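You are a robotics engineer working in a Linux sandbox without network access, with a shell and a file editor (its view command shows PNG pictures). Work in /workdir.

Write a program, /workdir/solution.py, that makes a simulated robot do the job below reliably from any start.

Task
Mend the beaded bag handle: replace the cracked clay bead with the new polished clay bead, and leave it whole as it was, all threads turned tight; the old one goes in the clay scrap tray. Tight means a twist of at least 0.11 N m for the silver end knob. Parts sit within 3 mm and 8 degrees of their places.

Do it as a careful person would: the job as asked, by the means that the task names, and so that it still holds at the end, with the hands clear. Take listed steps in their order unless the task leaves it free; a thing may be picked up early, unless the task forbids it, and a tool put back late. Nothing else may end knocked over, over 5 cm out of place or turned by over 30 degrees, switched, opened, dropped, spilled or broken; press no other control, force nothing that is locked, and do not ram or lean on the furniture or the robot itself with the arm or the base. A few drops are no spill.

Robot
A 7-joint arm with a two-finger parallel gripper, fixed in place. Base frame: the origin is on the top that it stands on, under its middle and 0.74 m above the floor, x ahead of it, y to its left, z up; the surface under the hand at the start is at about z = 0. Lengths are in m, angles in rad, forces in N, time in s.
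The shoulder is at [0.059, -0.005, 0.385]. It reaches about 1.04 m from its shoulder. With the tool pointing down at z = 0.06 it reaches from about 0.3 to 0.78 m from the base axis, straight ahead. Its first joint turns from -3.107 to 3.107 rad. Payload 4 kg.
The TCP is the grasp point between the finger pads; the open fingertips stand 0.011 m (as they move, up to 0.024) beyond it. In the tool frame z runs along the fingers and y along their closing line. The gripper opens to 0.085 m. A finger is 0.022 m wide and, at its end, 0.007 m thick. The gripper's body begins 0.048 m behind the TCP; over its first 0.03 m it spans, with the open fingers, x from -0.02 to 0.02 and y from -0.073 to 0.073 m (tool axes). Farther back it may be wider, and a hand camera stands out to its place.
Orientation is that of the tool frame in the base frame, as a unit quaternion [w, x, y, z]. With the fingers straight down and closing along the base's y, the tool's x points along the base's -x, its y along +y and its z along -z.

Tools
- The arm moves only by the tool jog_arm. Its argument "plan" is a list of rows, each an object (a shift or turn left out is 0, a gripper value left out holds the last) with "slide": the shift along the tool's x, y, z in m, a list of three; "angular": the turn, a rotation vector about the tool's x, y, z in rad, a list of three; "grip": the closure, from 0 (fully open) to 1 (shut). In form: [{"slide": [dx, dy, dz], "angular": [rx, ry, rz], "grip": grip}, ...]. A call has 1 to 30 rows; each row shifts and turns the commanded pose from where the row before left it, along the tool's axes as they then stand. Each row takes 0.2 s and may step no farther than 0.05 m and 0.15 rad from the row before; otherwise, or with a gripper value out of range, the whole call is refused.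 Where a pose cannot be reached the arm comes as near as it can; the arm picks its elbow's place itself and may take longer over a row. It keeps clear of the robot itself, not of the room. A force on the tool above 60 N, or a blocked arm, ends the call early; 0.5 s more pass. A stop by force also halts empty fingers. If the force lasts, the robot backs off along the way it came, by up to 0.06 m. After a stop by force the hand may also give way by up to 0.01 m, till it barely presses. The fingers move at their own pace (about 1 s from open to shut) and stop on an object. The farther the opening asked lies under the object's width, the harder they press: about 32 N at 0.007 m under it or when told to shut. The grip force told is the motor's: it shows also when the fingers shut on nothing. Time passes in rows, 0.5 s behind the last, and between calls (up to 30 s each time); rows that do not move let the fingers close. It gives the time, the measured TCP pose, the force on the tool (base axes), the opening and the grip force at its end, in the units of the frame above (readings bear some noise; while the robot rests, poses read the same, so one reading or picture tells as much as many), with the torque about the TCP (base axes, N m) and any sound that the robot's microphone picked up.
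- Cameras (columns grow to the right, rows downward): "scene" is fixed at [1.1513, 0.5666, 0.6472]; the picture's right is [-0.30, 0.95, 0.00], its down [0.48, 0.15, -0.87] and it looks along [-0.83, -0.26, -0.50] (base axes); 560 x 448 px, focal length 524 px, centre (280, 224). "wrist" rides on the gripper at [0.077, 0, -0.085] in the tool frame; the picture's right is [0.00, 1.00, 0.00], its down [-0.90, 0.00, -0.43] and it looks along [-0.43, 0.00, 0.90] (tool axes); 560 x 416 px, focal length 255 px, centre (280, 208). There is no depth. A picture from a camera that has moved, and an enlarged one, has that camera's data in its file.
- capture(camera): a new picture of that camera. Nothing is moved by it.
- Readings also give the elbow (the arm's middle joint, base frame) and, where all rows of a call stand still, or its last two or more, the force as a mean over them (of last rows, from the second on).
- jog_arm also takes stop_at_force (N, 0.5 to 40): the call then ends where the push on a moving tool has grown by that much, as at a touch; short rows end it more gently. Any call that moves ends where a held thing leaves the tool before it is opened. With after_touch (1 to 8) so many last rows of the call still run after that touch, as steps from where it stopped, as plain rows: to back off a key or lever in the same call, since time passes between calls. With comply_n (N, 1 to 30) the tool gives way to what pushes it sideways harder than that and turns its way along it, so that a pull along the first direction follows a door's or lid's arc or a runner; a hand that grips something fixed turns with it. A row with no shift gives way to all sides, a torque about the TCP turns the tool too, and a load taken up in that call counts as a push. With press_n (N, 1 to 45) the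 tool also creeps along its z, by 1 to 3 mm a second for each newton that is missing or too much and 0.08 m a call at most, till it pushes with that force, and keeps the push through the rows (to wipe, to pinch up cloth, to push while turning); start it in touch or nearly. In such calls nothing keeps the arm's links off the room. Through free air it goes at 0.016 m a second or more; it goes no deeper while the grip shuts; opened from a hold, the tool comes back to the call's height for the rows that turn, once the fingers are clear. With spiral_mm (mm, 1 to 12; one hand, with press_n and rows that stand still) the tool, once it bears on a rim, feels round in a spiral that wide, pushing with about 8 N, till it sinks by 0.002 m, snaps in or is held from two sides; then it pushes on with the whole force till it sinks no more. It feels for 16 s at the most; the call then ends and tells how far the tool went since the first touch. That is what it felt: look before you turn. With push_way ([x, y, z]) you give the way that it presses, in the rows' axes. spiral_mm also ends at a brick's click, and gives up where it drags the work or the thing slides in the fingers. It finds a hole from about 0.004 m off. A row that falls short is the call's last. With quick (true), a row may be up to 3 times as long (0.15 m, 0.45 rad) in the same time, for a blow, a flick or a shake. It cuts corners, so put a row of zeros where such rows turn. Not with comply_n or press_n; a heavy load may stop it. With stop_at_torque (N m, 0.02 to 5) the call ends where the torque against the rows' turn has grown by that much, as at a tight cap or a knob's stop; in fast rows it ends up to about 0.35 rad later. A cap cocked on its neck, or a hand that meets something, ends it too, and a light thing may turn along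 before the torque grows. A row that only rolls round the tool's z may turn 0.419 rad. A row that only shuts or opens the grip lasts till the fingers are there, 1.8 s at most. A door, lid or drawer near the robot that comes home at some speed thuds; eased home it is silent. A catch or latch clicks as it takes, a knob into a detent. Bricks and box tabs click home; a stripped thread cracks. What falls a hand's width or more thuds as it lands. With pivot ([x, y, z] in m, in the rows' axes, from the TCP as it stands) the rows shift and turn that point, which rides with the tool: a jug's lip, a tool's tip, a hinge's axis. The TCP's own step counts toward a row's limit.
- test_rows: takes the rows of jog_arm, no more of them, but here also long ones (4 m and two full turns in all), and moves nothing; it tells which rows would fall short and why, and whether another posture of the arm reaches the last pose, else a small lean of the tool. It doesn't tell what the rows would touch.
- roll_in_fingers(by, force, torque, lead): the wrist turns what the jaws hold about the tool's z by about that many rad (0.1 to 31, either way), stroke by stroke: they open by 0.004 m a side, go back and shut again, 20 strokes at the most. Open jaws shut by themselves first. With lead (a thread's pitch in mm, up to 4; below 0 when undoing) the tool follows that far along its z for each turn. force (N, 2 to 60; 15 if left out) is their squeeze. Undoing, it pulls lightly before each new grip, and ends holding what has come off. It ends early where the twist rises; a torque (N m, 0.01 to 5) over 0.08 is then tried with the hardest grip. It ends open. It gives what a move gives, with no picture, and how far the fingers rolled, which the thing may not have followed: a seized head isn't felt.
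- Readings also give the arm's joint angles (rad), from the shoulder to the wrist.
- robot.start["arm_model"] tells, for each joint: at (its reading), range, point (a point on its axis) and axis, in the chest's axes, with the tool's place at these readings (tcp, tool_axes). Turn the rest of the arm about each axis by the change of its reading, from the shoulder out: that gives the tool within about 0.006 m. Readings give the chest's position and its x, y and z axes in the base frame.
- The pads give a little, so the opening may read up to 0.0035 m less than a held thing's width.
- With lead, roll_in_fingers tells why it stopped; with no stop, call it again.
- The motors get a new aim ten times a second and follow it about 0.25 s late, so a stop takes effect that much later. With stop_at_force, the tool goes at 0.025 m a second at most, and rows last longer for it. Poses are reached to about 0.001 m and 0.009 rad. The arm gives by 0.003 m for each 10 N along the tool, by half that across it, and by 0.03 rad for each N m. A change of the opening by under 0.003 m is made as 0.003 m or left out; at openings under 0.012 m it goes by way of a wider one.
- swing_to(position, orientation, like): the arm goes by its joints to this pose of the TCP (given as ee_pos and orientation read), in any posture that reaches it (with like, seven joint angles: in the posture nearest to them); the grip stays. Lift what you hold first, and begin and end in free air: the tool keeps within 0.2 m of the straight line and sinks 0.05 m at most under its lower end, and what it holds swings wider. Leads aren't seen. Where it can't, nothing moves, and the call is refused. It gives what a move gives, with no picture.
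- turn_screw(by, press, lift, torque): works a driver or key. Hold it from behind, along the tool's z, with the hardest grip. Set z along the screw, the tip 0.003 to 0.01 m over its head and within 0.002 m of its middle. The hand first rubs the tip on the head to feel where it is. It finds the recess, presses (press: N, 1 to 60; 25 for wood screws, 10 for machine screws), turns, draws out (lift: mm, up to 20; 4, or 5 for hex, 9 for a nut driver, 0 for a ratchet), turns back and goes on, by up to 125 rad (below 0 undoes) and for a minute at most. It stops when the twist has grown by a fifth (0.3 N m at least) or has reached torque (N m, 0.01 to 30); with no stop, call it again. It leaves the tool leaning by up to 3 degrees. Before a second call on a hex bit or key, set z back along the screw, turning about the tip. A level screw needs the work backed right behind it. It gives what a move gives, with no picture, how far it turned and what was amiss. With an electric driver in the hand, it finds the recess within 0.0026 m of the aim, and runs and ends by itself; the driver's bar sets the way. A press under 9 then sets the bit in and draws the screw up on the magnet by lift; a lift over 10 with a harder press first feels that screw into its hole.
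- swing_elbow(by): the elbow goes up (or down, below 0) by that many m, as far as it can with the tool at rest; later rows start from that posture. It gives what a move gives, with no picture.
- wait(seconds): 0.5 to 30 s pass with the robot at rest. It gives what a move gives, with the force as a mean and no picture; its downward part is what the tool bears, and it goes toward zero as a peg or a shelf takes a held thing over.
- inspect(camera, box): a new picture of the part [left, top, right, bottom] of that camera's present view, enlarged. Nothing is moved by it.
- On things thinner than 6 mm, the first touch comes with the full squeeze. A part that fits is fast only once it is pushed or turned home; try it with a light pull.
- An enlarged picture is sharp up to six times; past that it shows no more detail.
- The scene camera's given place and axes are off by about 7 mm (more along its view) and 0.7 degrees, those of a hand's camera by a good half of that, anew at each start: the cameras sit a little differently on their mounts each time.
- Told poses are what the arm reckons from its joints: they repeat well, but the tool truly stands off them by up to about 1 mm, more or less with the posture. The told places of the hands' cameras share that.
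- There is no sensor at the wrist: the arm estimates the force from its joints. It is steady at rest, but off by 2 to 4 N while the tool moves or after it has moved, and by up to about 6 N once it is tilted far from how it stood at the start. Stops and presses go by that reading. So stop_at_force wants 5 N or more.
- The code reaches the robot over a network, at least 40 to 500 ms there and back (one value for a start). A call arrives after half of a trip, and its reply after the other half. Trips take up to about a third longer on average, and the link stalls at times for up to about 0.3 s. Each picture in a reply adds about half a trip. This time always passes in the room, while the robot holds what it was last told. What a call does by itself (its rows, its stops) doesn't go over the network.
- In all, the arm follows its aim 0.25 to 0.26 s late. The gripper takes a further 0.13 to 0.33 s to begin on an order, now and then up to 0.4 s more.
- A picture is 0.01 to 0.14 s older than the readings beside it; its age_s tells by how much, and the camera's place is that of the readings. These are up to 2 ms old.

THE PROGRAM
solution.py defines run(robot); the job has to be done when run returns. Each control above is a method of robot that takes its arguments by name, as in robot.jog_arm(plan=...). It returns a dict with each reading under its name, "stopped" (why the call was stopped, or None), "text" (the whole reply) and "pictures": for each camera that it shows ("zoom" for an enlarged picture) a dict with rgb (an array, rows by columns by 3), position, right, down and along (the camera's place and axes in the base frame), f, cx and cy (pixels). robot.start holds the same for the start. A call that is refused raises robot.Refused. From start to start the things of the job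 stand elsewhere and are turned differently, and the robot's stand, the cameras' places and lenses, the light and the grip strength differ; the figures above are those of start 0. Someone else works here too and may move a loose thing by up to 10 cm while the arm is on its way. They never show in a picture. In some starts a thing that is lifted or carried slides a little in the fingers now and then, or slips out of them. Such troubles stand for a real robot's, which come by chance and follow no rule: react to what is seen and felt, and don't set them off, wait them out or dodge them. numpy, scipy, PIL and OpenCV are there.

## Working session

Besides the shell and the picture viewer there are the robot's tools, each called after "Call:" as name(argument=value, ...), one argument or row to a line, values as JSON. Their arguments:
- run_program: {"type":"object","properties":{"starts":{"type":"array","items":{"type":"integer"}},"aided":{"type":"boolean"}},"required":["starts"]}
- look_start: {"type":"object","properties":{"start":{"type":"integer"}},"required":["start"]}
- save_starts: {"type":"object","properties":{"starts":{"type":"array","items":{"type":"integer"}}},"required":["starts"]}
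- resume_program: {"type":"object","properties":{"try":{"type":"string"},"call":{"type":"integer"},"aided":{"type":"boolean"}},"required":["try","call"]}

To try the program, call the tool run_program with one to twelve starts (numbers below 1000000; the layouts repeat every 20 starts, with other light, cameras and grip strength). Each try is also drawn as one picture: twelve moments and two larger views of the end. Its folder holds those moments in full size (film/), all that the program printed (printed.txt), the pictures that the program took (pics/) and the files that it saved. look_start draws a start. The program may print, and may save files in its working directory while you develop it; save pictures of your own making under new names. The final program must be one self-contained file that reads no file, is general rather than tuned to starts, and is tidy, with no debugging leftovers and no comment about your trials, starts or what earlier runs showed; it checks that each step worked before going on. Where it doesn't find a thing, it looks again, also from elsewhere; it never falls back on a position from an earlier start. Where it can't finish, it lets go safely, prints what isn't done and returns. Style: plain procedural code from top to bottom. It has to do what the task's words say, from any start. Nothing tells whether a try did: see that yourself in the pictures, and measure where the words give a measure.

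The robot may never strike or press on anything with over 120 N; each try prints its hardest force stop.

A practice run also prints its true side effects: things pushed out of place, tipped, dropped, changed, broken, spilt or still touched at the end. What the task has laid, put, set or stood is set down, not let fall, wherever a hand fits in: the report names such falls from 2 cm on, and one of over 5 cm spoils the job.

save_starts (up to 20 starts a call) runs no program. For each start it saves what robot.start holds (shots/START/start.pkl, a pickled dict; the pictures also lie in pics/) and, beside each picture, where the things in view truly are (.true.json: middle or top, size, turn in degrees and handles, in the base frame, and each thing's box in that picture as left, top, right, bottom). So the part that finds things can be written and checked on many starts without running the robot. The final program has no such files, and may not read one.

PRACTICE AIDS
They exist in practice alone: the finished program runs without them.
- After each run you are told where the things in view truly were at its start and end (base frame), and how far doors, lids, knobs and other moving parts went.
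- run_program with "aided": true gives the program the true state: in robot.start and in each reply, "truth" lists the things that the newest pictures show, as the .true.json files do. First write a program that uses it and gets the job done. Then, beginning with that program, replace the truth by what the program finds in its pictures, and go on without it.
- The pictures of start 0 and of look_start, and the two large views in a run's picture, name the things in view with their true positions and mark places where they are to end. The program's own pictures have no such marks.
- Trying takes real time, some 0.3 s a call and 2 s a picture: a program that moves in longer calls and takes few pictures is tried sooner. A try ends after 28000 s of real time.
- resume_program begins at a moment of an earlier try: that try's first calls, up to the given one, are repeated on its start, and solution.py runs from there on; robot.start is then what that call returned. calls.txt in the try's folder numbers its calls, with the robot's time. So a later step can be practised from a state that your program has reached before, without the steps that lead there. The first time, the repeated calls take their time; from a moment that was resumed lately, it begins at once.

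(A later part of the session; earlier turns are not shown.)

```bash
cd /workdir && cat src/e_task.py src/z_dev.py src/z_drop.py
```

```text
# Taking and setting down

def open_for(job, name):
    set_opening(job, 2 * PARTS[name][0] + 0.016)


def close_on(job, name, pose):
    """Come down over a part and close the fingers. Tells whether they hold it."""
    rise(job)
    open_for(job, name)
    line_up(job, with_height(pose, max(pose[2] + 0.035, 0.225 if gap(pose, job.rod) < 0.06 else 0)))
    if feel_to(job, pose):
        if job.reading["ee_pos"][2] > pose[2] + 0.005:
            raise Setback("the hand met something on its way down")
        glide(job, aimed_pose(job) + [0, 0, 0.0015, 0, 0])
    set_opening(job, 2 * PARTS[name][0] - 0.009)
    if not grips(job, name):
        open_for(job, name)
        return False
    return True


def take_hold(job, name, middle, tilt):
    """Remember where a part sits in the fingers, and at what pitch of the hand it is upright."""
    pose = measured_pose(job)
    offset = (middle - pose[:3]) @ measured_axes(job) * [1, 0, 1]
    job.held = SimpleNamespace(name=name, offset=offset, pitch=round(pose[4] + tilt, 1))
    job.places[name] = None
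    job.on_rod.discard(name)
    job.unproven.clear()


def rise(job):
    pose = aimed_pose(job)
    if pose[2] < CRUISE - 0.005:
        glide(job, with_height(pose, CRUISE))


def let_go(job):
    name, job.held = job.held.name, None
    set_opening(job, 2 * PARTS[name][0] + 0.01)


def pose_on_rod(job, name, pitch=0.0, turn=0.0):
    middle = at_height(job.rod, PARTS[name][2])
    pose = pose_for(middle, grip_offset(name, UP, pitch), azimuth(job.rod) + turn, pitch)
    return pose if pitch else with_height(pose, max(pose[2], LOWEST_OVER_ROD))


def grip_on_rod(job, name):
    """Close the fingers on a part's place on the rod. Tells whether it is there."""
    poses = [pose_on_rod(job, name)]
    if name == "cracked bead":
        # Leaning, the hand passes the rod's tip and gets a deeper grip on this low bead.
        poses = [pose_on_rod(job, name, 0.4, turn) for turn in (0.0, 1.0, -1.0)] + poses
    if close_on(job, name, next((pose for pose in poses if in_reach(job, pose)), poses[-1])):
        return True
    job.on_rod.discard(name)
    return False


def pick_up(job, name):
    """Take a part off the rod or from the table."""
    if job.held:
        park(job)
    if name in job.on_rod and grip_on_rod(job, name):
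        if name == "knob":
            unscrew(job)
        else:
            take_hold(job, name, at_height(job.rod, PARTS[name][2]), 0.0)
        if not glide(job, with_height(aimed_pose(job), 0.225), step=0.01, stop_at_force=25):
            raise Setback("it sticks on the rod")
    else:
        part = find_part(job, name)
        if not close_on(job, name, best_pose(job, name, grip_options(name, part.middle, part.axis), part.nearby)):
            raise Setback("the fingers did not close on it")
        take_hold(job, name, part.middle, np.arccos(part.axis[2]))
    rise(job)


def set_down(job, spots, pitches):
    """Lower the held part onto the best of some spots until it bears, and let go of it."""
    name, offset = job.held.name, job.held.offset
    options = [(pose_for(spot + resting_height(name, UP) * UP, offset, azimuth(spot) + turn, pitch),
                drawback + abs(pitch - job.held.pitch) + 0.1 * max(pitch - 0.5, 0) * turn ** 2)
               for spot, drawback in spots for turn in np.linspace(-2.4, 2.4, 17) for pitch in pitches]
    pose = best_pose(job, name, options)
    travel(job, pose + [0, 0, 0.035, 0, 0])
    if not feel_to(job, pose - [0, 0, 0.008, 0, 0]):
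        raise Setback("it found nothing to stand on")
    if job.reading["ee_pos"][2] > pose[2] + 0.017:
        raise Setback("something is in the way where it should stand")
    middle = at_height(job.reading["ee_pos"], pose[2]) + measured_axes(job) @ offset
    let_go(job)
    job.places[name] = middle
    job.unproven.clear()
    rise(job)


def park(job):
    """Stand the held part on a free spot of the table."""
    pitch = min(job.held.pitch, STEEPEST_PITCH)
    set_down(job, free_spots(job, pitch), [pitch, pitch - 0.2, pitch + 0.2])


# The rod and its thread

def foot_height(job):
    """Height of the held part's lower end."""
    return job.reading["ee_pos"][2] - job.held.offset[2] - PARTS[job.held.name][1] / 2


def over_rod(job, foot):
    """The pose that holds the part in line with the rod, with its lower end at a height."""
    middle = at_height(job.rod, foot + PARTS[job.held.name][1] / 2)
    pose = pose_for(middle, job.held.offset, azimuth(job.rod), 0.0)
    return with_height(pose, max(pose[2], LOWEST_OVER_ROD))


def feel_for_bore(job):
    """Press the held part on the rod's tip and circle until it slips over."""
    job.aim = None
    note(job, job.robot.jog_arm(plan=[{}] * 3, press_n=8, spiral_mm=5))


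def thread_bead(job):
    name = job.held.name
    seat = PARTS[name][2] - PARTS[name][1] / 2
    line_up(job, over_rod(job, ROD_TOP + 0.015))
    if feel_to(job, over_rod(job, ROD_TOP - 0.012)):
        feel_for_bore(job)
        if foot_height(job) > ROD_TOP - 0.004:
            raise Setback("its bore did not find the rod")
    if foot_height(job) > seat + 0.003:
        feel_to(job, with_height(aimed_pose(job), over_rod(job, seat - 0.003)[2]))
    if foot_height(job) > seat + 0.012:
        raise Setback("it jams on the rod")
    let_go(job)
    job.on_rod.add(name)
    rise(job)


def roll_knob(job, lift, **arguments):
    """Centre the fingers on the knob, which stands `lift` over its seat, and turn it stroke by stroke."""
    glide(job, pose_on_rod(job, "knob") + [0, 0, lift + 0.001, 0, 0], step=0.005)
    job.aim = None
    stopped = note(job, job.robot.roll_in_fingers(force=25, **arguments))
    return stopped, abs(job.reading["fingers rolled"])


def unscrew(job):
    turned_out = 0.0
    while turned_out < 2.5 * THREAD_ANGLE:
        open_for(job, "knob")
        lift = THREAD_LENGTH * min(turned_out / THREAD_ANGLE, 1)
        stopped, angle = roll_knob(job, lift, by=-4 * np.pi, lead=-THREAD_PITCH_MM)
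        turned_out += max(angle, 3.0)
        if "come off" in stopped:
            take_hold(job, "knob", job.reading["ee_pos"] - grip_offset("knob", UP, 0.0), 0.0)
            return
    raise Setback("it does not come off its thread")


def start_thread(job):
    """Set the held knob on the rod and turn it until a light pull shows that the thread has caught."""
    line_up(job, over_rod(job, ROD_TOP + 0.015))
    for attempt in range(3):
        if not feel_to(job, over_rod(job, ROD_TOP - 0.015)):
            raise Setback("it missed the rod")
        if attempt or foot_height(job) > ROD_TOP - 0.0025:
            feel_for_bore(job)
            glide(job, over_rod(job, foot_height(job) + 0.001))
        job.aim = None
        note(job, job.robot.jog_arm(plan=[{"angular": [0, 0, 0.35]}] * 7, press_n=4))
        if feel_to(job, aimed_pose(job) + [0, 0, 0.008, 0, 0]):
            let_go(job)
            job.on_rod.add("knob")
            return
        glide(job, over_rod(job, ROD_TOP + 0.008))
    raise Setback("its thread did not catch")


def tighten(job, _):
    """Run the knob down its thread, and go on until it stands still under the full twist."""
    turned_in, firm = 2.0, 0
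    for _ in range(12):
        lift = 0.0 if firm else THREAD_LENGTH * max(1 - turned_in / THREAD_ANGLE, 0)
        stopped, angle = roll_knob(job, lift, by=4 * np.pi, lead=THREAD_PITCH_MM, torque=TIGHTENING_TORQUE)
        turned_in += angle
        firm = firm + 1 if "twist" in stopped and (firm == 0 or angle < 2.0) else 0
        if firm == 3:
            open_for(job, "knob")
            return rise(job)
    raise Setback("it does not come tight")


# The steps of the job

def take_off(job, name):
    if not job.held:
        pick_up(job, name)
    park(job)


def lies_in_tray(job, name):
    part = job.places.get(name) is not None and examine(job, name, job.places[name])
    return bool(part) and gap(part.middle, find_tray(job)) < 0.042


def scrap(job, name):
    if not job.held:
        pick_up(job, name)
    set_down(job, [(find_tray(job), 0.0)], [min(job.held.pitch, STEEPEST_PITCH), 0.4, 0.0])
    if not lies_in_tray(job, name):
        raise Setback("it does not lie in the tray")


def put_on(job, name):
    if name in job.on_rod and name != "knob" and grip_on_rod(job, name):
        open_for(job, name)
        return rise(job)
    for _ in range(3):
        pick_up(job, name)
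        if job.held.pitch == 0:
            return start_thread(job) if name == "knob" else thread_bead(job)
    raise Setback("it cannot be gripped from straight above")


def check_handle(job):
    """Look at the handle from all round to see that every part is in its place."""
    views = handle_views(job, job.rod)
    outlines = [stack_outlines(view, job.rod) for view in views]
    for index, name in enumerate(UPPER_PARTS[:3]):
        fits = [best_shift(view, lines[index][1], 10) for view, lines in zip(views, outlines)]
        if np.mean([match for match, _ in fits]) < 0.25:
            raise GiveUp(f"the {name} does not look seated")


def persist(job, step, name):
    """Do a step, trying again after setbacks."""
    for _ in range(ATTEMPTS):
        try:
            return step(job, name)
        except Setback as setback:
            print(f"The {name}: {setback}.")
    raise GiveUp(f"the {name} gave trouble {ATTEMPTS} times over")


def withdraw(job):
    """Set down whatever is still held and bring the hand clear."""
    for _ in range(ATTEMPTS):
        try:
            if job.held:
                park(job)
            set_opening(job, 0.05)
            glide(job, with_height(aimed_pose(job), max(0.32, job.reading["ee_pos"][2])))
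            return
        except (Setback, job.robot.Refused) as trouble:
            print(f"While withdrawing: {trouble}.")
            if job.held:
                job.held.pitch = 0.0


def run(robot):
    job = SimpleNamespace(robot=robot, reading=robot.start, aim=None, held=None, ground=None, tray=None,
                          places={}, unproven=[], on_rod=set(UPPER_PARTS + ["cracked bead"]))
    job.camera = camera_on_hand(job)
    steps = [("find", find_part, "polished bead")]
    steps += [("take off", take_off, name) for name in UPPER_PARTS]
    steps += [("scrap", scrap, "cracked bead")]
    steps += [("put on", put_on, name) for name in ["polished bead"] + UPPER_PARTS[::-1]]
    steps += [("tighten", tighten, "knob")]
    try:
        find_handle(job)
        job.tray = tray_in(job, job.views)
        job.places["polished bead"] = next(iter(candidates(job, "polished bead", job.views, [])), None)
        while steps:
            persist(job, *steps[0][1:])
            steps.pop(0)
        check_handle(job)
        print("The handle is mended and tight, and the cracked bead lies in the scrap tray.")
    except (GiveUp, Setback, robot.Refused) as trouble:
        print(f"Stopped: {trouble}.")
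        print("Not done:", ", ".join(f"{verb} the {name}" for verb, _, name in steps) or "the last check")
    withdraw(job)


# ---- development logging (not part of the final program)
import functools, time as _time
_LOG = []
_JOB = [None]
def _fmt(x):
    if isinstance(x, np.ndarray): return np.array2string(np.round(x, 4), separator=',', suppress_small=True, max_line_width=200).replace(' ', '') if x.size < 10 else '[..]'
    if isinstance(x, (float, np.floating)): return '%.3f' % x
    if isinstance(x, (tuple, list)): return '(' + ' '.join(_fmt(y) for y in x[:4]) + ')'
    if isinstance(x, SimpleNamespace): return '' if hasattr(x, 'robot') else _fmt([v for v in vars(x).values() if not isinstance(v, SimpleNamespace)])
    if isinstance(x, dict): return '{}'
    return str(x)[:70]
def _log(text):
    j = _JOB[0]; r = j.reading if j else {}
    with open('log.txt', 'a') as f: f.write('%6.1f c%d %s | p%s w%.4f f%s\n' % (r.get('t', 0), _CALLS[0], text, _fmt(np.array(r.get('ee_pos', [0]))), r.get('grip_width', 0), _fmt(np.array(r.get('force', [0])))))
def _wrap(name):
    fn = globals()[name]
    @functools.wraps(fn)
    def inner(*a, **k):
        if a and isinstance(a[0], SimpleNamespace) and hasattr(a[0], 'robot'): _JOB[0] = a[0]
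        try: out = fn(*a, **k)
        except Exception as e:
            _log('%s%s !! %r' % (name, _fmt([x for x in a if isinstance(x, (str, np.ndarray, float))]), e)); raise
        _log('%s%s -> %s' % (name, _fmt([x for x in a if isinstance(x, (str, np.ndarray, float))]), _fmt(out)))
        return out
    globals()[name] = inner
for _n in ('camera_on_hand spot_handle fit_rod_and_camera fit_part colour_inside examine candidates tray_in best_pose in_reach line_up close_on '
           'feel_to feel_for_bore roll_knob set_down thread_bead start_thread tighten pick_up persist check_handle survey').split():
    if _n in globals(): _wrap(_n)
_CALLS = [0]
class _Spy:
    def __init__(self, robot): self.r = robot; self.start = robot.start; self.Refused = robot.Refused
    def __getattr__(self, n):
        def call(**k):
            out = getattr(self.r, n)(**k); _CALLS[0] += 1
            if out.get('stopped') and 'as much as was asked' not in out['stopped']: _log('STOP %s %s' % (n, out['stopped'][:110]))
            if n == 'test_rows' and 'short' in out['text']: _log(out['text'][:200])
            if 'spiral_mm' in k: _log('spiral ' + str(out.get('the tool went since the first touch')))
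            if out.get('sound'): _log('SOUND ' + str(out['sound']))
            if n == 'inspect' and out.get('truth'):
                _log('TRUE ' + '; '.join('%s %s t%s' % (t['name'][:12], t['centre'], t.get('tilt')) for t in out['truth'] if 'centre' in t and t['centre'][2] < .05 and 'board' not in t['name'] and 'tray' not in t['name']))
            return out
        return call
_run = run
def run(robot):
    _run(_Spy(robot))


# ---- development stress: every part is let fall once instead of being set down
_DROPPED = set()
_park = park
def park(job):
    name = job.held.name
    if name not in _DROPPED:
        _DROPPED.add(name)
        spot = free_spots(job, 0.0)[0][0]
        rng = np.random.default_rng(int(job.reading['t'] * 100))
        travel(job, np.r_[spot[:2], CRUISE, azimuth(spot) + rng.uniform(-1, 1), rng.uniform(0.5, 1.1)])
        travel(job, with_height(job.aim, rng.uniform(0.06, 0.14)))
        let_go(job); rise(job); job.places[name] = None
        _log('DROPPED ' + name)
        raise Setback('dropped on purpose')
    _park(job)
```

```bash
cd /workdir && ls; ls src tmp | head -80; cat src/build.sh; cat src/a_head.py src/b_vision.py
```

```text
collect.py
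lib0.py
lib1.py
pics
runs
shots
solution.py
src
start0
tmp
src:
a_head.py
b_vision.py
build.sh
c_motion.py
d_look.py
e_task.py
main.py
z_dev.py
z_drop.py

tmp:
a.png
c2.py
cal0.pkl
cal1.pkl
cal10.pkl
cal11.pkl
cal12.pkl
cal14.pkl
cal16.pkl
cal19.pkl
cal2.pkl
cal28.pkl
cal29.pkl
cal3.pkl
cal4.pkl
cal5.pkl
cal6.pkl
cal7.pkl
cal8.pkl
cal9.pkl
col.py
data.py
ev.py
fitprof.py
fitprof2.py
fix.pkl
m_scene_0.png
m_scene_1.png
m_scene_2.png
m_scene_3.png
m_wrist_0.png
m_wrist_1.png
m_wrist_2.png
m_wrist_3.png
mont.py
sheet.py
t1.py
t2.py
t3.py
t4.py
t5.py
vis.py
#!/bin/bash
cd /workdir/src
cat a_head.py b_vision.py c_motion.py d_look.py e_task.py > main.py
if [ "$1" = final ]; then cp main.py ../solution.py; else cat main.py z_dev.py $2 > ../solution.py; fi
python3 -m pyflakes main.py 2>/dev/null; python3 -c "import ast;ast.parse(open('../solution.py').read())"; wc -l main.py
"""Mend the beaded bag handle: swap its cracked clay bead for the polished one.

The handle stands upright in a vice. The end knob is unscrewed, the beads above the cracked one are
stood on the table, the cracked bead is laid in the scrap tray, and the polished bead, the other
beads and the knob go back on the rod. A pose is [x, y, z, heading, pitch]: heading is the way that
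the hand camera's side faces, and pitch swings the fingers from straight down toward that side.
"""
from types import SimpleNamespace

import cv2
import numpy as np
from scipy import ndimage, optimize
from scipy.spatial.transform import Rotation

UP = np.array([0.0, 0.0, 1.0])

# Radius, length, and height of the middle when in place on the rod.
PARTS = {
    "knob": (0.0125, 0.023, 0.1875),
    "amber bead": (0.0120, 0.016, 0.168),
    "turquoise bead": (0.0133, 0.020, 0.150),
    "spacer": (0.0114, 0.011, 0.1345),
    "cracked bead": (0.0158, 0.026, 0.116),
    "polished bead": (0.0158, 0.026, 0.116),
}
UPPER_PARTS = ["knob", "amber bead", "turquoise bead", "spacer"]
LOWER_BEADS = [("spacer", 0.0975), ("turquoise bead", 0.082), ("amber bead", 0.064)]
ROD_TOP = 0.1855
THREAD_PITCH_MM = 0.8
THREAD_ANGLE = 37.5
THREAD_LENGTH = 0.0048
TIGHTENING_TORQUE = 0.2
TRAY_FLOOR = 0.005
TALL = 0.28

# Bounds of log brightness, log red/green and log blue/green, all relative to the table's wood.
COLOURS = {
    "wood": ([-1.1, -0.14, -0.16], [0.5, 0.14, 0.14]),
    "reddish": ([-9, 0.2, -9], [9, 9, 9]),
    "board": ([-9, 0.4, 0.1], [9, 9, 9]),
    "vice": ([-1.3, -0.6, 0.15], [-0.3, -0.28, 0.6]),
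    "tray": ([-1.1, 0.3, -0.4], [0.3, 0.7, 0.02]),
    "knob": ([-0.7, -0.25, 0.11], [9, 0.0, 0.45]),
    "spacer": ([-0.7, -0.25, 0.11], [9, 0.0, 0.45]),
    "amber bead": ([-9, 0.15, -9], [9, 0.65, -0.4]),
    "turquoise bead": ([-9, -9, -0.1], [9, -0.6, 0.5]),
    "cracked bead": ([-9, -0.25, 0.0], [-0.6, 0.1, 0.6]),
    "polished bead": ([-9, -0.25, 0.05], [-0.7, 0.15, 0.6]),
}

SHOULDER = np.array([0.06, 0.0])
FINGERTIP = 0.0235  # how far the fingertips stand beyond the TCP
CRUISE = 0.25
SURVEY_HEIGHT = 0.42
LOWEST_OVER_ROD = 0.139  # any lower, the palm meets the rod's tip
STEEPEST_PITCH = 1.0
ROWS_ABOVE_FINGERS = 222
TOUCH = 7.0
ATTEMPTS = 6


class Setback(Exception):
    """A step did not work, but may be tried again."""


class GiveUp(Exception):
    """The job cannot be finished."""


# Geometry

def wrap(angle):
    return (angle + np.pi) % (2 * np.pi) - np.pi


def level(angle):
    return np.array([np.cos(angle), np.sin(angle), 0.0])


def level_ring(count):
    return np.array([level(2 * np.pi * index / count) for index in range(count)])


def bearing(vector):
    return np.arctan2(vector[1], vector[0])


def azimuth(point):
    return bearing(point[:2] - SHOULDER)


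def gap(point, other):
    """Level distance between points."""
    return np.linalg.norm(np.asarray(point)[..., :2] - np.asarray(other)[..., :2], axis=-1)


def at_height(points, height):
    return points * [1, 1, 0] + height * UP


def grid(middle, half, cell):
    """Square of points on the table."""
    steps = np.arange(-half, half + cell / 2, cell)
    return np.dstack(np.meshgrid(middle[0] + steps, middle[1] + steps, [0.0], indexing="ij"))


def tool_axes(heading, pitch):
    return Rotation.from_euler("ZY", [heading + np.pi, pitch + np.pi]).as_matrix()


def turned(point, turn):
    """Heading at a point for a turn from straight outward, kept within the wrist's range."""
    return azimuth(point) + np.clip(wrap(turn), -2.7, 2.7)


# Pictures

def make_view(picture, wood=0.0, mounting=np.zeros(6)):
    """A picture with its camera, its colours relative to the wood, and its edges."""
    rgb = picture["rgb"].astype(np.float32)
    logs = np.log(cv2.GaussianBlur(rgb, (0, 0), 0.8) + 6)
    tint = np.dstack([logs.mean(2), logs[..., 0] - logs[..., 1], logs[..., 2] - logs[..., 1]])
    view = {
        "tint": tint - np.float32(wood),
        "edges": edge_field(rgb),
        "f": picture["f"],
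        "centre": np.array([picture["cx"], picture["cy"]]) - 0.5,
        "told": np.array([picture[key] for key in ("position", "right", "down", "along")], float),
    }
    return remounted(view, mounting)


def remounted(view, mounting):
    """The view with its camera shifted and turned on its mount."""
    position, axes = view["told"][0], view["told"][1:]
    return dict(view, position=position + mounting[:3] @ axes,
                axes=Rotation.from_rotvec(mounting[3:]).as_matrix() @ axes)


def project(view, points):
    local = (points - view["position"]) @ view["axes"].T
    return view["centre"] + view["f"] * local[..., :2] / np.maximum(local[..., 2:], 1e-3)


def sample(image, pixels, outside=0.0):
    pixels = np.float32(pixels).clip(-9, 9999)
    return cv2.remap(np.float32(image), pixels[..., 0], pixels[..., 1], cv2.INTER_LINEAR,
                     borderValue=(outside,) * 4)


def coloured(view, name):
    low, high = COLOURS[name]
    return ((view["tint"] > low) & (view["tint"] < high)).all(2)


def disc(radius):
    size = 2 * int(round(radius)) + 1
    return cv2.getStructuringElement(cv2.MORPH_ELLIPSE, (size, size))


def edge_field(rgb):
    """Thin edges of even weight, with their direction coded as a doubled angle."""
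    smooth = cv2.GaussianBlur(np.sqrt(rgb + 8), (0, 0), 1.2)
    across, down = cv2.Sobel(smooth, cv2.CV_32F, 1, 0), cv2.Sobel(smooth, cv2.CV_32F, 0, 1)
    xx, yy, xy = (across ** 2).sum(2), (down ** 2).sum(2), (across * down).sum(2)
    strength = np.sqrt(xx + yy)
    ridge = np.maximum(strength - cv2.GaussianBlur(strength, (0, 0), 2.0), 0)
    weight = ridge / (ridge + 0.08 + 0.6 * np.median(strength)) / (xx + yy + 1e-9)
    return cv2.GaussianBlur(np.dstack([(xx - yy) * weight, 2 * xy * weight]), (0, 0), 0.9)


# Outlines of the parts

def profile(name):
    """Radius and height pairs of a part's surface, and of the rings that show on its ends."""
    radius, length, _ = PARTS[name]
    angles = np.linspace(-np.pi / 2, np.pi / 2, 21)
    barrel = np.c_[np.cbrt(np.cos(angles)), np.sign(angles) * np.cbrt(np.sin(angles) ** 2)]
    if name == "knob":
        rings = [(0.0102, 0.0062), (0.005, length / 2)]
        return np.vstack([barrel * [radius, 0.0062] - [0, 0.0053], rings]), rings
    return barrel * [radius, length / 2], [(0.004, length / 2), (0.004, -length / 2)]


def even_points(polygon, count):
    """Points spread along a closed line, each with the doubled angle of the line's normal."""
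    closed = np.vstack([polygon, polygon[:1]])
    run_length = np.r_[0, np.cumsum(np.linalg.norm(np.diff(closed, axis=0), axis=1))]
    stops = np.linspace(0, run_length[-1], count, endpoint=False)
    points = np.column_stack([np.interp(stops, run_length, column) for column in closed.T])
    tangent = np.roll(points, -1, 0) - np.roll(points, 1, 0)
    doubled = 2 * np.arctan2(tangent[:, 0], -tangent[:, 1])
    return np.c_[points, np.cos(doubled), np.sin(doubled)]


def silhouette(view, name, middle, axis=UP):
    surface, _ = profile(name)
    points = np.vstack([circle(middle, axis, radius, height) for radius, height in surface])
    return cv2.convexHull(np.float32(project(view, points)))[:, 0]


def circle(middle, axis, radius, height):
    first = np.cross(axis, UP if abs(axis[2]) < 0.9 else level(0))
    first /= np.linalg.norm(first)
    angles = np.linspace(0, 2 * np.pi, 48, endpoint=False)[:, None]
    return middle + height * axis + radius * (np.cos(angles) * first + np.sin(angles) * np.cross(axis, first))


def outline(view, name, middle, axis=UP):
    """The lines that a part shows in a view."""
    lines = [even_points(silhouette(view, name, middle, axis), 90)]
    sight = view["position"] - middle
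    for radius, height in profile(name)[1]:
        if np.sign(height) * (sight @ axis) > 0.35 * np.linalg.norm(sight):
            lines.append(even_points(project(view, circle(middle, axis, radius, height)), 30))
    return np.vstack(lines)


def edge_match(view, lines):
    return (sample(view["edges"], lines[None, :, :2])[0] * lines[:, 2:]).sum(1).mean()


def shift_scores(view, lines, reach):
    """How well the lines match the view's edges for each shift of up to `reach` pixels."""
    rows, columns = view["edges"].shape[:2]
    size = 2 * reach + 1
    padded = np.pad(view["edges"], ((size, size), (size, size), (0, 0)))
    total = np.zeros((size, size), np.float32)
    for (column, row), normal in zip(np.rint(lines[:, :2]).astype(int), np.float32(lines[:, 2:])):
        if -reach <= row < rows + reach and -reach <= column < columns + reach:
            total += padded[row + reach + 1:, column + reach + 1:][:size, :size] @ normal
    return total / max(len(lines), 1)


def best_shift(view, lines, reach):
    scores = shift_scores(view, lines, reach)
    row, column = np.unravel_index(scores.argmax(), scores.shape)
    return scores.max(), np.array([column, row]) - reach


def stack_outlines(view, rod):
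    """Middle and unhidden lines of each part of the whole handle, from the knob downward."""
    hidden = np.zeros(view["edges"].shape[:2], np.uint8)
    stack = [(name, PARTS[name][2]) for name in UPPER_PARTS + ["cracked bead"]] + LOWER_BEADS
    outlines = []
    for name, height in stack:
        middle = at_height(rod, height)
        lines = outline(view, name, middle)
        outlines.append((middle, lines[sample(hidden, lines[None, :, :2])[0] == 0]))
        cv2.fillConvexPoly(hidden, np.int32(np.rint(silhouette(view, name, middle))), 1)
    return outlines


def fit_rod_and_camera(views, guess):
    """The rod's place, the hand camera's true mounting, and the misfit in pixels."""
    def residuals(state):
        cameras = [remounted(view, state[2:]) for view in views]
        misses = [project(cameras[index], np.r_[state[:2], height]) - pixel for index, height, pixel in marks]
        return np.r_[np.concatenate(misses), state[2:5] / 0.006, state[5:] / 0.008]

    marks = []
    for index, view in enumerate(views):
        middles = [at_height(guess, PARTS["knob"][2] + rise) for rise in (-0.006, 0.0, 0.006)]
        fits = [best_shift(view, outline(view, "knob", middle), 130) for middle in middles]
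        best = np.argmax([score for score, _ in fits])
        marks.append((index, PARTS["knob"][2], project(view, middles[best]) + fits[best][1]))
    state = np.r_[guess[:2], np.zeros(6)]
    for reach in (14, 5, 3):
        state = optimize.least_squares(residuals, state, loss="soft_l1", x_scale=0.001).x
        marks = []
        for index, view in enumerate(remounted(view, state[2:]) for view in views):
            outlines = stack_outlines(view, np.r_[state[:2], 0])
            for middle, lines in (outlines[part] for part in (0, 1, 2, 4, 6)):
                marks.append((index, middle[2], project(view, middle) + best_shift(view, lines, reach)[1]))
    state = optimize.least_squares(residuals, state, loss="soft_l1", x_scale=0.001).x
    return np.r_[state[:2], 0], state[2:], np.abs(residuals(state)[:-6]).mean()


def tilted(tilt, direction):
    return np.cos(tilt) * UP + np.sin(tilt) * level(direction)


def resting_height(name, axis):
    """Height of a part's middle over what it rests on."""
    surface, _ = profile(name)
    return (surface @ [np.linalg.norm(axis[:2]), -axis[2]]).max()


def fit_place(views, name, guess, tilt, direction):
    """Best match of a part of a given attitude around a guess, and where it is."""
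    axis = tilted(tilt, direction)
    start = at_height(guess, resting_height(name, axis) + 0.006)
    steps = np.arange(-0.012, 0.0121, 0.0004)
    places = start + np.stack(np.meshgrid(steps, steps, np.arange(-0.007, 0.0081, 0.001)), -1).reshape(-1, 3)
    total = 0
    for view in views:
        shifts = np.rint(project(view, places) - project(view, start)).astype(int)
        reach = np.abs(shifts).max()
        scores = shift_scores(view, outline(view, name, start, axis), reach)
        total = total + scores[shifts[:, 1] + reach, shifts[:, 0] + reach]
    return total.max() / len(views), places[total.argmax()], tilt, direction


def refine_fit(views, name, fit):
    _, middle, tilt, direction = fit

    def attitude(change):
        return middle + change[:3] * 0.001, tilted(tilt, direction + change[3] * 0.1)

    def mismatch(change):
        return -np.mean([edge_match(view, outline(view, name, *attitude(change))) for view in views])

    simplex = np.vstack([np.zeros(4), np.diag([0.3, 0.3, 1.0, 0.7])])
    result = optimize.minimize(mismatch, np.zeros(4), method="Nelder-Mead",
                               options={"initial_simplex": simplex, "xatol": 0.05, "fatol": 0.001})
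    return (-result.fun, *attitude(result.x))


def fit_part(views, name, guess):
    """Match, middle and axis of a part that stands or lies near the guess."""
    standing = refine_fit(views, name, fit_place(views, name, guess, 0.0, 0.0))
    if standing[0] > 0.45:
        return standing
    attitudes = [(np.pi / 2, direction) for direction in np.arange(12) * np.pi / 12]
    if name == "knob":
        attitudes = [(tilt, direction) for tilt in (np.pi / 2, 2.2) for direction in np.arange(16) * np.pi / 8]
        attitudes.append((np.pi, 0.0))
    fits = sorted((fit_place(views, name, guess, *attitude) for attitude in attitudes), key=lambda fit: -fit[0])
    return max([standing] + [refine_fit(views, name, fit) for fit in fits[:3]], key=lambda fit: fit[0])


def colour_inside(views, name, middle, axis):
    """Share of a part's silhouettes that shows its colour."""
    shares = []
    for view in views:
        inside = np.zeros(view["tint"].shape[:2], np.uint8)
        cv2.fillConvexPoly(inside, np.int32(silhouette(view, name, middle, axis)), 1)
        shares.append((coloured(view, name) & (inside > 0)).sum() / max(inside.sum(), 1))
    return np.mean(shares)


# The table as a whole

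def spot_handle(view):
    """Where an upright row of amber and turquoise beads stands, or None."""
    table = grid([0.4, 0.0], 0.7, 0.003)

    def tint_at(height):
        return sample(view["tint"], project(view, at_height(table, height)))

    turquoise = np.minimum(*(-tint_at(height)[..., 1] for height in (0.150, 0.082)))
    amber = np.minimum(*(tint_at(height) @ [0, 0.5, -0.5] for height in (0.168, 0.064)))
    score = ndimage.gaussian_filter(np.minimum(turquoise, 0.9) + np.minimum(amber, 0.9), 1.0)
    return table.reshape(-1, 3)[score.argmax()] if score.max() > 0.95 else None


def colour_share(views, name, points):
    """Of the views that see each point, the share that shows the colour there."""
    shown = np.array([sample(coloured(view, name), project(view, points), np.nan) for view in views])
    return np.nansum(shown, 0) / np.maximum(np.isfinite(shown).sum(0), 1)


def patches(views, name, middle, radius, height):
    """Round patches of a colour and a size on the table, as (clearness, place), clearest first."""
    cell = radius / 6
    table = at_height(grid(middle, 0.45, cell), height)
    share = np.float32(colour_share(views, name, table))
    inner = disc(5) / disc(5).sum()
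    ring = disc(12) - np.pad(disc(9), 3)
    score = cv2.filter2D(share, -1, inner) - cv2.filter2D(share, -1, ring / ring.sum())
    score = ndimage.gaussian_filter(score, 1.0)
    peaks = (score == ndimage.maximum_filter(score, 13)) & (score > 0.12)
    return sorted(zip(score[peaks], table[peaks]), key=lambda patch: -patch[0])


def height_bounds(view, with_tall_things):
    """For each pixel, the greatest height at which the surface seen there can lie."""
    wood, reddish = coloured(view, "wood"), coloured(view, "reddish")
    pixels_per_metre = view["f"] / view["position"][2]
    board = cv2.morphologyEx(np.uint8(coloured(view, "board")), cv2.MORPH_OPEN, disc(0.004 * pixels_per_metre))
    board = (cv2.dilate(board, disc(0.008 * pixels_per_metre)) > 0) & reddish
    bounds = np.where(wood, 0.0, np.where(board | coloured(view, "vice"), 0.012, 0.03))
    if with_tall_things:
        other = cv2.morphologyEx(np.uint8(~wood & ~reddish), cv2.MORPH_OPEN, disc(2))
        other = cv2.morphologyEx(other, cv2.MORPH_CLOSE, disc(0.016 * pixels_per_metre))
        tall = cv2.morphologyEx(other, cv2.MORPH_OPEN, disc(0.045 * pixels_per_metre))
        bounds[cv2.dilate(tall, disc(0.008 * pixels_per_metre)) > 0] = 0.3
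    return bounds


def relief(views, middle, half, cell, with_tall_things):
    """Map of how high things may stand: a point is free if a view sees something lower behind it."""
    table = grid(middle, half, cell)
    bounds = [height_bounds(view, with_tall_things) for view in views]
    heights = np.full(table.shape[:2], TALL if with_tall_things else 0.0)
    for height in ([0.24, 0.2, 0.16, 0.12, 0.08, 0.05] if with_tall_things else []) + [0.03, 0.012, 0.0]:
        for view, bound in zip(views, bounds):
            heights[sample(bound, project(view, at_height(table, height)), 9.0) <= height + 0.001] = height
    return SimpleNamespace(table=table, cell=cell, heights=heights)


def height_under(ground, points):
    cells = (points[..., :2] - ground.table[0, 0, :2]) / ground.cell
    return ndimage.map_coordinates(ground.heights, np.moveaxis(cells, -1, 0), order=1, mode="nearest")
```

```bash
cd /workdir && cat tmp/t4.py tmp/data.py; ls runs; grep -a -v -E "TRUE|in_reach.*True" runs/014_start4/log.txt | cut -c1-220 | tail -70
```

```text
import sys,time,pickle; from data import *
exec(open('../src/main.py').read())
def hm(g,top): return cv2.applyColorMap(np.uint8(np.sqrt(g.heights/top).clip(0,1)*255),cv2.COLORMAP_VIRIDIS)[...,::-1].copy()
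def setup(run):
    fs=sorted(glob.glob(f'/workdir/runs/{run}/pics/*.png')); L=open(f'/workdir/runs/{run}/log.txt').read()
    m=re.findall(r'fit_rod_and_camera.*-> \((\[.*?\]) (\[.*?\])',L)[-1]; rod,mnt=np.array(eval(m[0])),np.array(eval(m[1]))
    W=[f for f in fs if 'wrist' in f and '000_' not in f][:3]
    wood=np.median([make_view(dict(load(f),rgb=load(f)['rgb'][:222]))['tint'][:,140:420] for f in W],axis=(0,1,2))
    return fs,rod,mnt,wood,L
def wide(f,wood,mnt): p=load(f); p['rgb']=p['rgb'][:222]; return make_view(p,wood,mnt)
if __name__=='__main__':
    fs,rod,mnt,wood,L=setup('013_start0')
    Z=[f for f in fs if 'zoom' in f][-2:]; V=[make_view(load(f),wood,mnt) for f in Z]
    W=[f for f in fs if 'wrist' in f][-3:]
    g=relief([wide(f,wood,mnt) for f in W],rod,.5,.004,True)
    sheet([load(f)['rgb'] for f in Z]+[hm(relief(V,np.array([.3469,.3607,0]),.05,.001,False),.04),hm(g,.28)]+[load(f)['rgb'] for f in W],4,500,400)
import json,glob,numpy as np,cv2,re
from PIL import Image
def load(f):
    d=json.load(open(f[:-4]+'.json')); d={k:(np.array(v) if isinstance(v,list) else v) for k,v in d.items()}
    d['rgb']=np.array(Image.open(f).convert('RGB')); d['file']=f; return d
def truth(s):
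    T={}
    for cam in ['scene','wrist']:
        for t in json.load(open(f'/workdir/shots/{s%20}/pics/000_{cam}.true.json'))['things']: T[t['name']]=t
    return T
def runs(pat='01[01]'):
    for r in sorted(glob.glob(f'/workdir/runs/{pat}_start*')):
        yield int(r.split('start')[-1]),sorted(glob.glob(r+'/pics/*.png'))
def sheet(ims,cols,w=400,h=300,out='/workdir/tmp/a.png'):
    rows=(len(ims)+cols-1)//cols; M=Image.new('RGB',(w*cols,h*rows))
    for j,im in enumerate(ims):
        im=Image.fromarray(im); s=min(w/im.width,h/im.height); im=im.resize((int(im.width*s),int(im.height*s)),Image.LANCZOS); M.paste(im,((j%cols)*w,(j//cols)*h))
    M.save(out)
002_start1
003_start1
004_start17
005_start17
006_start17
007_start17
008_start17
009_start17
010_start0
010_start2
010_start3
010_start5
010_start8
010_start9
011_start1
011_start10
011_start11
011_start12
011_start14
011_start16
011_start19
011_start28
011_start29
011_start4
011_start6
011_start7
012_start17
013_start0
013_start1
013_start11
013_start16
013_start19
013_start9
014_start11
014_start2
014_start3
014_start4
014_start5
014_start6
014_start7
014_start8
 487.3 c185 examine(knob [0.4438,0.1406,0.016]) -> None | p[0.4415,0.1416,0.2502] w0.0356 f[-0.8,-0.3,-0.4]
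 499.7 c194 fit_part(knob [0.5042,0.2531,0.016]) -> (0.035 [0.5026,0.259,0.0161] [0.7405,0.3246,-0.5885]) | p[0.504,0.2526,0.2498] w0.0356 f[0.1,-0.1,0.7]
 499.7 c194 examine(knob [0.5042,0.2531,0.016]) -> None | p[0.504,0.2526,0.2498] w0.0356 f[0.1,-0.1,0.7]
 513.7 c203 survey([0.3095,0.2548,0.]) -> ({} {} {}) | p[0.3086,0.2548,0.4203] w0.0356 f[0.2,-1.1,0.6]
 513.7 c203 candidates(knob) -> ([0.5667,0.4781,0.016] [0.5396,0.3718,0.016] [0.6188,0.4676,0.016]) | p[0.3086,0.2548,0.4203] w0.0356 f[0.2,-1.1,0.6]
 530.4 c215 fit_part(knob [0.5667,0.4781,0.016]) -> (0.098 [0.5764,0.4665,0.0202] [0.2706,0.7619,-0.5885]) | p[0.5553,0.4675,0.2504] w0.0356 f[0.1,-1.9,1.6]
 530.4 c215 examine(knob [0.5667,0.4781,0.016]) -> None | p[0.5553,0.4675,0.2504] w0.0356 f[0.1,-1.9,1.6]
 546.6 c225 fit_part(knob [0.5396,0.3718,0.016]) -> (0.199 [0.5325,0.3608,0.0032] [0.9993,-0.0375,0.]) | p[0.539,0.3723,0.2496] w0.0356 f[0.3,-0.2,0.2]
 546.6 c225 examine(knob [0.5396,0.3718,0.016]) -> None | p[0.539,0.3723,0.2496] w0.0356 f[0.3,-0.2,0.2]
 560.6 c236 STOP jog_arm stopped in row 2: the force on the tool passed its limit at 198 N (the readings are from after the stop); the  | p[0.5816,0.4357,0.3259] w0.0356 f[-1.,-0.2,0.8]
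 562.8 c238 fit_part(knob [0.6188,0.4676,0.016]) -> (0.210 [0.6307,0.4593,0.0189] [-0.3253,-0.9456,0.]) | p[0.5815,0.436,0.2831] w0.0356 f[0.2,-1.1,0.3]
 562.8 c238 examine(knob [0.6188,0.4676,0.016]) -> None | p[0.5815,0.436,0.2831] w0.0356 f[0.2,-1.1,0.3]
 562.8 c238 pick_up(knob) !! Setback('it is nowhere to be seen') | p[0.5815,0.436,0.2831] w0.0356 f[0.2,-1.1,0.3]
 578.4 c248 survey([0.5,0.1447,0.]) -> ({} {} {}) | p[0.4986,0.1453,0.4191] w0.0356 f[0.4,0.2,0.3]
 578.4 c248 candidates(knob) -> ([0.473,0.0697,0.016] [0.5438,0.5739,0.016] [0.8292,0.2489,0.016]) | p[0.4986,0.1453,0.4191] w0.0356 f[0.4,0.2,0.3]
 592.6 c258 fit_part(knob [0.473,0.0697,0.016]) -> (0.278 [0.4723,0.0738,0.0129] [-0.604,0.5374,-0.5885]) | p[0.4734,0.0703,0.25] w0.0356 f[0.5,-0.4,1.9]
 592.6 c258 examine(knob [0.473,0.0697,0.016]) -> None | p[0.4734,0.0703,0.25] w0.0356 f[0.5,-0.4,1.9]
 604.0 c264 fit_part(knob [0.5438,0.5739,0.016]) -> (0.037 [0.5556,0.5724,0.0122] [-0.7397,-0.3264,-0.5885]) | p[0.4979,0.5196,0.2488] w0.0356 f[-0.8,-1.,0.4]
 604.0 c264 examine(knob [0.5438,0.5739,0.016]) -> None | p[0.4979,0.5196,0.2488] w0.0356 f[-0.8,-1.,0.4]
 620.6 c278 fit_part(knob [0.8292,0.2489,0.016]) -> (0.146 [0.8342,0.2585,0.0104] [0.5776,0.5658,-0.5885]) | p[0.7074,0.2095,0.2503] w0.0356 f[-1.3,0.2,-0.7]
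 620.6 c278 examine(knob [0.8292,0.2489,0.016]) -> None | p[0.7074,0.2095,0.2503] w0.0356 f[-1.3,0.2,-0.7]
 635.1 c288 survey([0.5551,0.3577,0.]) -> ({} {} {}) | p[0.545,0.3513,0.4191] w0.0356 f[-0.8,-2.6,-1.2]
 635.1 c288 candidates(knob) -> ([0.5563,0.1489,0.016] [0.5084,0.1031,0.016] [0.6584,0.5426,0.016]) | p[0.545,0.3513,0.4191] w0.0356 f[-0.8,-2.6,-1.2]
 651.0 c296 fit_part(knob [0.5563,0.1489,0.016]) -> (0.267 [0.5505,0.1442,0.0095] [0.0562,0.9984,0.]) | p[0.5564,0.1483,0.2503] w0.0356 f[-0.1,1.1,-0.5]
 651.0 c296 examine(knob [0.5563,0.1489,0.016]) -> None | p[0.5564,0.1483,0.2503] w0.0356 f[-0.1,1.1,-0.5]
 662.1 c302 fit_part(knob [0.5084,0.1031,0.016]) -> (0.213 [0.5122,0.115,0.0224] [-0.0009,1.,0.]) | p[0.5083,0.1027,0.2502] w0.0356 f[0.1,-1.1,0.]
 662.1 c302 examine(knob [0.5084,0.1031,0.016]) -> None | p[0.5083,0.1027,0.2502] w0.0356 f[0.1,-1.1,0.]
 677.8 c312 fit_part(knob [0.6584,0.5426,0.016]) -> (0.080 [0.6484,0.5449,0.0108] [0.7696,-0.2477,-0.5885]) | p[0.5637,0.4567,0.2503] w0.0356 f[-0.1,0.,-0.1]
 677.8 c312 examine(knob [0.6584,0.5426,0.016]) -> None | p[0.5637,0.4567,0.2503] w0.0356 f[-0.1,0.,-0.1]
 698.9 c329 survey([0.6708,0.006,0.]) -> ({} {} {}) | p[0.6575,0.0052,0.4184] w0.0356 f[-1.2,-0.5,1.]
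 698.9 c329 candidates(knob) -> ([0.5271,0.351,0.016] [0.448,0.1385,0.016] [0.4605,0.1885,0.016]) | p[0.6575,0.0052,0.4184] w0.0356 f[-1.2,-0.5,1.]
 708.8 c335 fit_part(knob [0.5271,0.351,0.016]) -> (0.166 [0.5394,0.3496,0.0155] [-0.9987,0.0516,0.]) | p[0.5271,0.3513,0.2497] w0.0356 f[0.9,-0.9,0.1]
 708.8 c335 examine(knob [0.5271,0.351,0.016]) -> None | p[0.5271,0.3513,0.2497] w0.0356 f[0.9,-0.9,0.1]
 725.1 c345 fit_part(knob [0.448,0.1385,0.016]) -> (0.237 [0.448,0.141,0.0171] [0.9999,0.0116,0.]) | p[0.4481,0.138,0.2506] w0.0356 f[-1.5,-0.1,0.1]
 725.1 c345 examine(knob [0.448,0.1385,0.016]) -> None | p[0.4481,0.138,0.2506] w0.0356 f[-1.5,-0.1,0.1]
 736.2 c351 fit_part(knob [0.4605,0.1885,0.016]) -> (0.275 [0.448,0.1934,0.0253] [0.7129,-0.3815,-0.5885]) | p[0.4596,0.1888,0.2502] w0.0356 f[0.1,-0.8,0.2]
 736.2 c351 examine(knob [0.4605,0.1885,0.016]) -> None | p[0.4596,0.1888,0.2502] w0.0356 f[0.1,-0.8,0.2]
 756.6 c363 survey([0.4121,-0.0569,0.]) -> ({} {} {}) | p[0.4122,-0.0566,0.4211] w0.0356 f[-0.4,-1.9,-0.2]
 756.6 c363 candidates(knob) -> ([0.648,0.3031,0.016] [0.6125,0.3093,0.016] [0.5021,0.1906,0.016]) | p[0.4122,-0.0566,0.4211] w0.0356 f[-0.4,-1.9,-0.2]
 766.3 c369 fit_part(knob [0.648,0.3031,0.016]) -> (0.152 [0.6513,0.3141,0.0172] [-0.9974,0.0719,0.]) | p[0.6481,0.3026,0.2503] w0.0356 f[-0.4,-1.,-0.6]
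 766.3 c369 examine(knob [0.648,0.3031,0.016]) -> None | p[0.6481,0.3026,0.2503] w0.0356 f[-0.4,-1.,-0.6]
 777.6 c378 fit_part(knob [0.6125,0.3093,0.016]) -> (0.134 [0.6227,0.3016,0.0199] [-0.3122,-0.95,0.]) | p[0.6123,0.3088,0.2503] w0.0356 f[-0.4,0.2,-0.1]
 777.6 c378 examine(knob [0.6125,0.3093,0.016]) -> None | p[0.6123,0.3088,0.2503] w0.0356 f[-0.4,0.2,-0.1]
 786.2 c384 fit_part(knob [0.5021,0.1906,0.016]) -> (0.088 [0.4915,0.1798,0.0103] [-0.7222,-0.6917,0.]) | p[0.4999,0.1907,0.2504] w0.0356 f[0.,0.7,0.5]
 786.2 c384 examine(knob [0.5021,0.1906,0.016]) -> None | p[0.4999,0.1907,0.2504] w0.0356 f[0.,0.7,0.5]
 801.6 c396 survey([0.3095,0.2548,0.]) -> ({} {} {}) | p[0.3099,0.2547,0.4202] w0.0356 f[-0.1,-1.7,-0.5]
 801.6 c396 candidates(knob) -> ([0.573,0.501,0.016] [0.7896,0.4197,0.016] [0.6417,0.5301,0.016]) | p[0.3099,0.2547,0.4202] w0.0356 f[-0.1,-1.7,-0.5]
 813.0 c403 fit_part(knob [0.573,0.501,0.016]) -> (0.152 [0.5759,0.4935,0.0284] [-0.4651,-0.8853,0.]) | p[0.5457,0.4742,0.2494] w0.0356 f[0.,-1.6,-0.1]
 813.0 c403 examine(knob [0.573,0.501,0.016]) -> None | p[0.5457,0.4742,0.2494] w0.0356 f[0.,-1.6,-0.1]
 829.0 c417 fit_part(knob [0.7896,0.4197,0.016]) -> (0.156 [0.7924,0.4178,0.0169] [-0.2587,-0.766,-0.5885]) | p[0.6499,0.3393,0.2504] w0.0356 f[-0.9,-0.7,0.5]
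 829.0 c417 examine(knob [0.7896,0.4197,0.016]) -> None | p[0.6499,0.3393,0.2504] w0.0356 f[-0.9,-0.7,0.5]
 841.6 c427 fit_part(knob [0.6417,0.5301,0.016]) -> (0.083 [0.6467,0.528,0.0157] [-0.3799,-0.925,0.]) | p[0.5624,0.4575,0.2496] w0.0356 f[0.3,-0.8,-0.9]
 841.6 c427 examine(knob [0.6417,0.5301,0.016]) -> None | p[0.5624,0.4575,0.2496] w0.0356 f[0.3,-0.8,-0.9]
 841.6 c427 pick_up(knob) !! Setback('it is nowhere to be seen') | p[0.5624,0.4575,0.2496] w0.0356 f[0.3,-0.8,-0.9]
 860.9 c440 survey([0.5,0.1447,0.]) -> ({} {} {}) | p[0.5005,0.1445,0.4203] w0.0356 f[-0.1,0.7,0.7]
 860.9 c440 candidates(knob) -> ([0.473,0.0718,0.016] [0.5459,0.5718,0.016] [0.498,0.1072,0.016]) | p[0.5005,0.1445,0.4203] w0.0356 f[-0.1,0.7,0.7]
 870.7 c446 fit_part(knob [0.473,0.0718,0.016]) -> (0.337 [0.4744,0.0734,0.013] [0.9139,0.406,0.]) | p[0.4718,0.0727,0.2501] w0.0356 f[-0.6,-1.6,0.4]
 870.7 c446 colour_inside(knob [0.4744,0.0734,0.013] [0.9139,0.406,0.]) -> 0.595 | p[0.4718,0.0727,0.2501] w0.0356 f[-0.6,-1.6,0.4]
 870.7 c446 examine(knob [0.473,0.0718,0.016]) -> ([0.4744,0.0734,0.013] [0.9139,0.406,0.]) | p[0.4718,0.0727,0.2501] w0.0356 f[-0.6,-1.6,0.4]
 870.7 c447 best_pose(knob) -> [0.4744,0.0734,0.027,0.4181,0.] | p[0.4718,0.0727,0.2501] w0.0356 f[-0.6,-1.6,0.4]
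 882.1 c452 line_up([0.4744,0.0734,0.062,0.4181,0.]) -> None | p[0.475,0.0713,0.0625] w0.0417 f[0.6,-1.4,0.4]
 885.2 c453 feel_to([0.4744,0.0734,0.027,0.4181,0.]) -> False | p[0.4757,0.0718,0.0274] w0.0417 f[-0.5,-2.1,2.4]
 887.5 c454 close_on(knob [0.4744,0.0734,0.027,0.4181,0.]) -> True | p[0.4756,0.0719,0.0274] w0.0227 f[-0.2,-1.9,2.2]
 889.5 c455 pick_up(knob) -> None | p[0.4738,0.0722,0.2512] w0.0227 f[0.1,-0.6,-0.3]
 889.5 c456 best_pose(knob) -> [0.6042,0.0929,0.0209,0.7805,1.] | p[0.4738,0.0722,0.2512] w0.0227 f[0.1,-0.6,-0.3]
 893.5 c458 set_down() !! Setback('the arm did not get where it was sent') | p[0.4982,-0.0573,0.2502] w0.0227 f[-1.3,-0.6,-0.2]
 893.5 c459 best_pose(knob) -> [0.6059,0.0563,0.0209,0.4088,1.] | p[0.4982,-0.0573,0.2502] w0.0227 f[-1.3,-0.6,-0.2]
 902.0 c462 feel_to([0.6059,0.0563,0.0129,0.4088,1.]) -> True | p[0.6058,0.0566,0.0246] w0.0224 f[0.4,-3.1,1.7]
 902.0 c462 set_down() !! TypeError("can't multiply sequence by non-int of type 'list'") | p[0.6058,0.0566,0.0246] w0.0224 f[0.4,-3.1,1.7]
 902.0 c462 persist(knob) !! TypeError("can't multiply sequence by non-int of type 'list'") | p[0.6058,0.0566,0.0246] w0.0224 f[0.4,-3.1,1.7]
```

```bash
cd /workdir && ls runs/014_start4; ls runs/014_start4/pics | wc -l; sed -n 225,245p runs/014_start4/calls.txt | cut -c1-400; grep -a -E " c(22[5-9]|23[0-9]) " runs/014_start4/log.txt | cut -c1-400
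```

```text
calls.txt
film
film.png
log.txt
pics
printed.txt
solution.py
214
225 546.9 s inspect
226 550.1 s jog_arm
227 551.1 s jog_arm
228 552.0 s jog_arm
229 553.0 s jog_arm
230 553.9 s jog_arm
231 554.8 s jog_arm
232 555.7 s jog_arm
233 556.0 s inspect
234 557.3 s jog_arm
235 560.6 s jog_arm
236 561.8 s jog_arm
237 562.8 s jog_arm
238 563.0 s inspect
239 565.4 s jog_arm
240 568.4 s jog_arm
241 569.3 s jog_arm
242 569.6 s capture
243 573.9 s jog_arm
244 574.8 s jog_arm
245 575.0 s capture
 546.6 c225 TRUE polished cla [0.445, 0.196, 0.013] t0; silver end k [0.474, 0.074, 0.011] t105 | p[0.539,0.3723,0.2496] w0.0356 f[0.3,-0.2,0.2]
 546.6 c225 fit_part(knob [0.5396,0.3718,0.016]) -> (0.199 [0.5325,0.3608,0.0032] [0.9993,-0.0375,0.]) | p[0.539,0.3723,0.2496] w0.0356 f[0.3,-0.2,0.2]
 546.6 c225 examine(knob [0.5396,0.3718,0.016]) -> None | p[0.539,0.3723,0.2496] w0.0356 f[0.3,-0.2,0.2]
 555.7 c233 TRUE polished cla [0.445, 0.196, 0.013] t0; silver end k [0.474, 0.074, 0.011] t105 | p[0.5374,0.3716,0.3114] w0.0356 f[-0.1,-1.4,-0.2]
 560.6 c236 STOP jog_arm stopped in row 2: the force on the tool passed its limit at 198 N (the readings are from after the stop); the  | p[0.5816,0.4357,0.3259] w0.0356 f[-1.,-0.2,0.8]
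 562.8 c238 TRUE polished cla [0.445, 0.196, 0.013] t0; silver end k [0.474, 0.074, 0.011] t105 | p[0.5815,0.436,0.2831] w0.0356 f[0.2,-1.1,0.3]
 562.8 c238 fit_part(knob [0.6188,0.4676,0.016]) -> (0.210 [0.6307,0.4593,0.0189] [-0.3253,-0.9456,0.]) | p[0.5815,0.436,0.2831] w0.0356 f[0.2,-1.1,0.3]
 562.8 c238 examine(knob [0.6188,0.4676,0.016]) -> None | p[0.5815,0.436,0.2831] w0.0356 f[0.2,-1.1,0.3]
 562.8 c238 pick_up(knob) !! Setback('it is nowhere to be seen') | p[0.5815,0.436,0.2831] w0.0356 f[0.2,-1.1,0.3]
```

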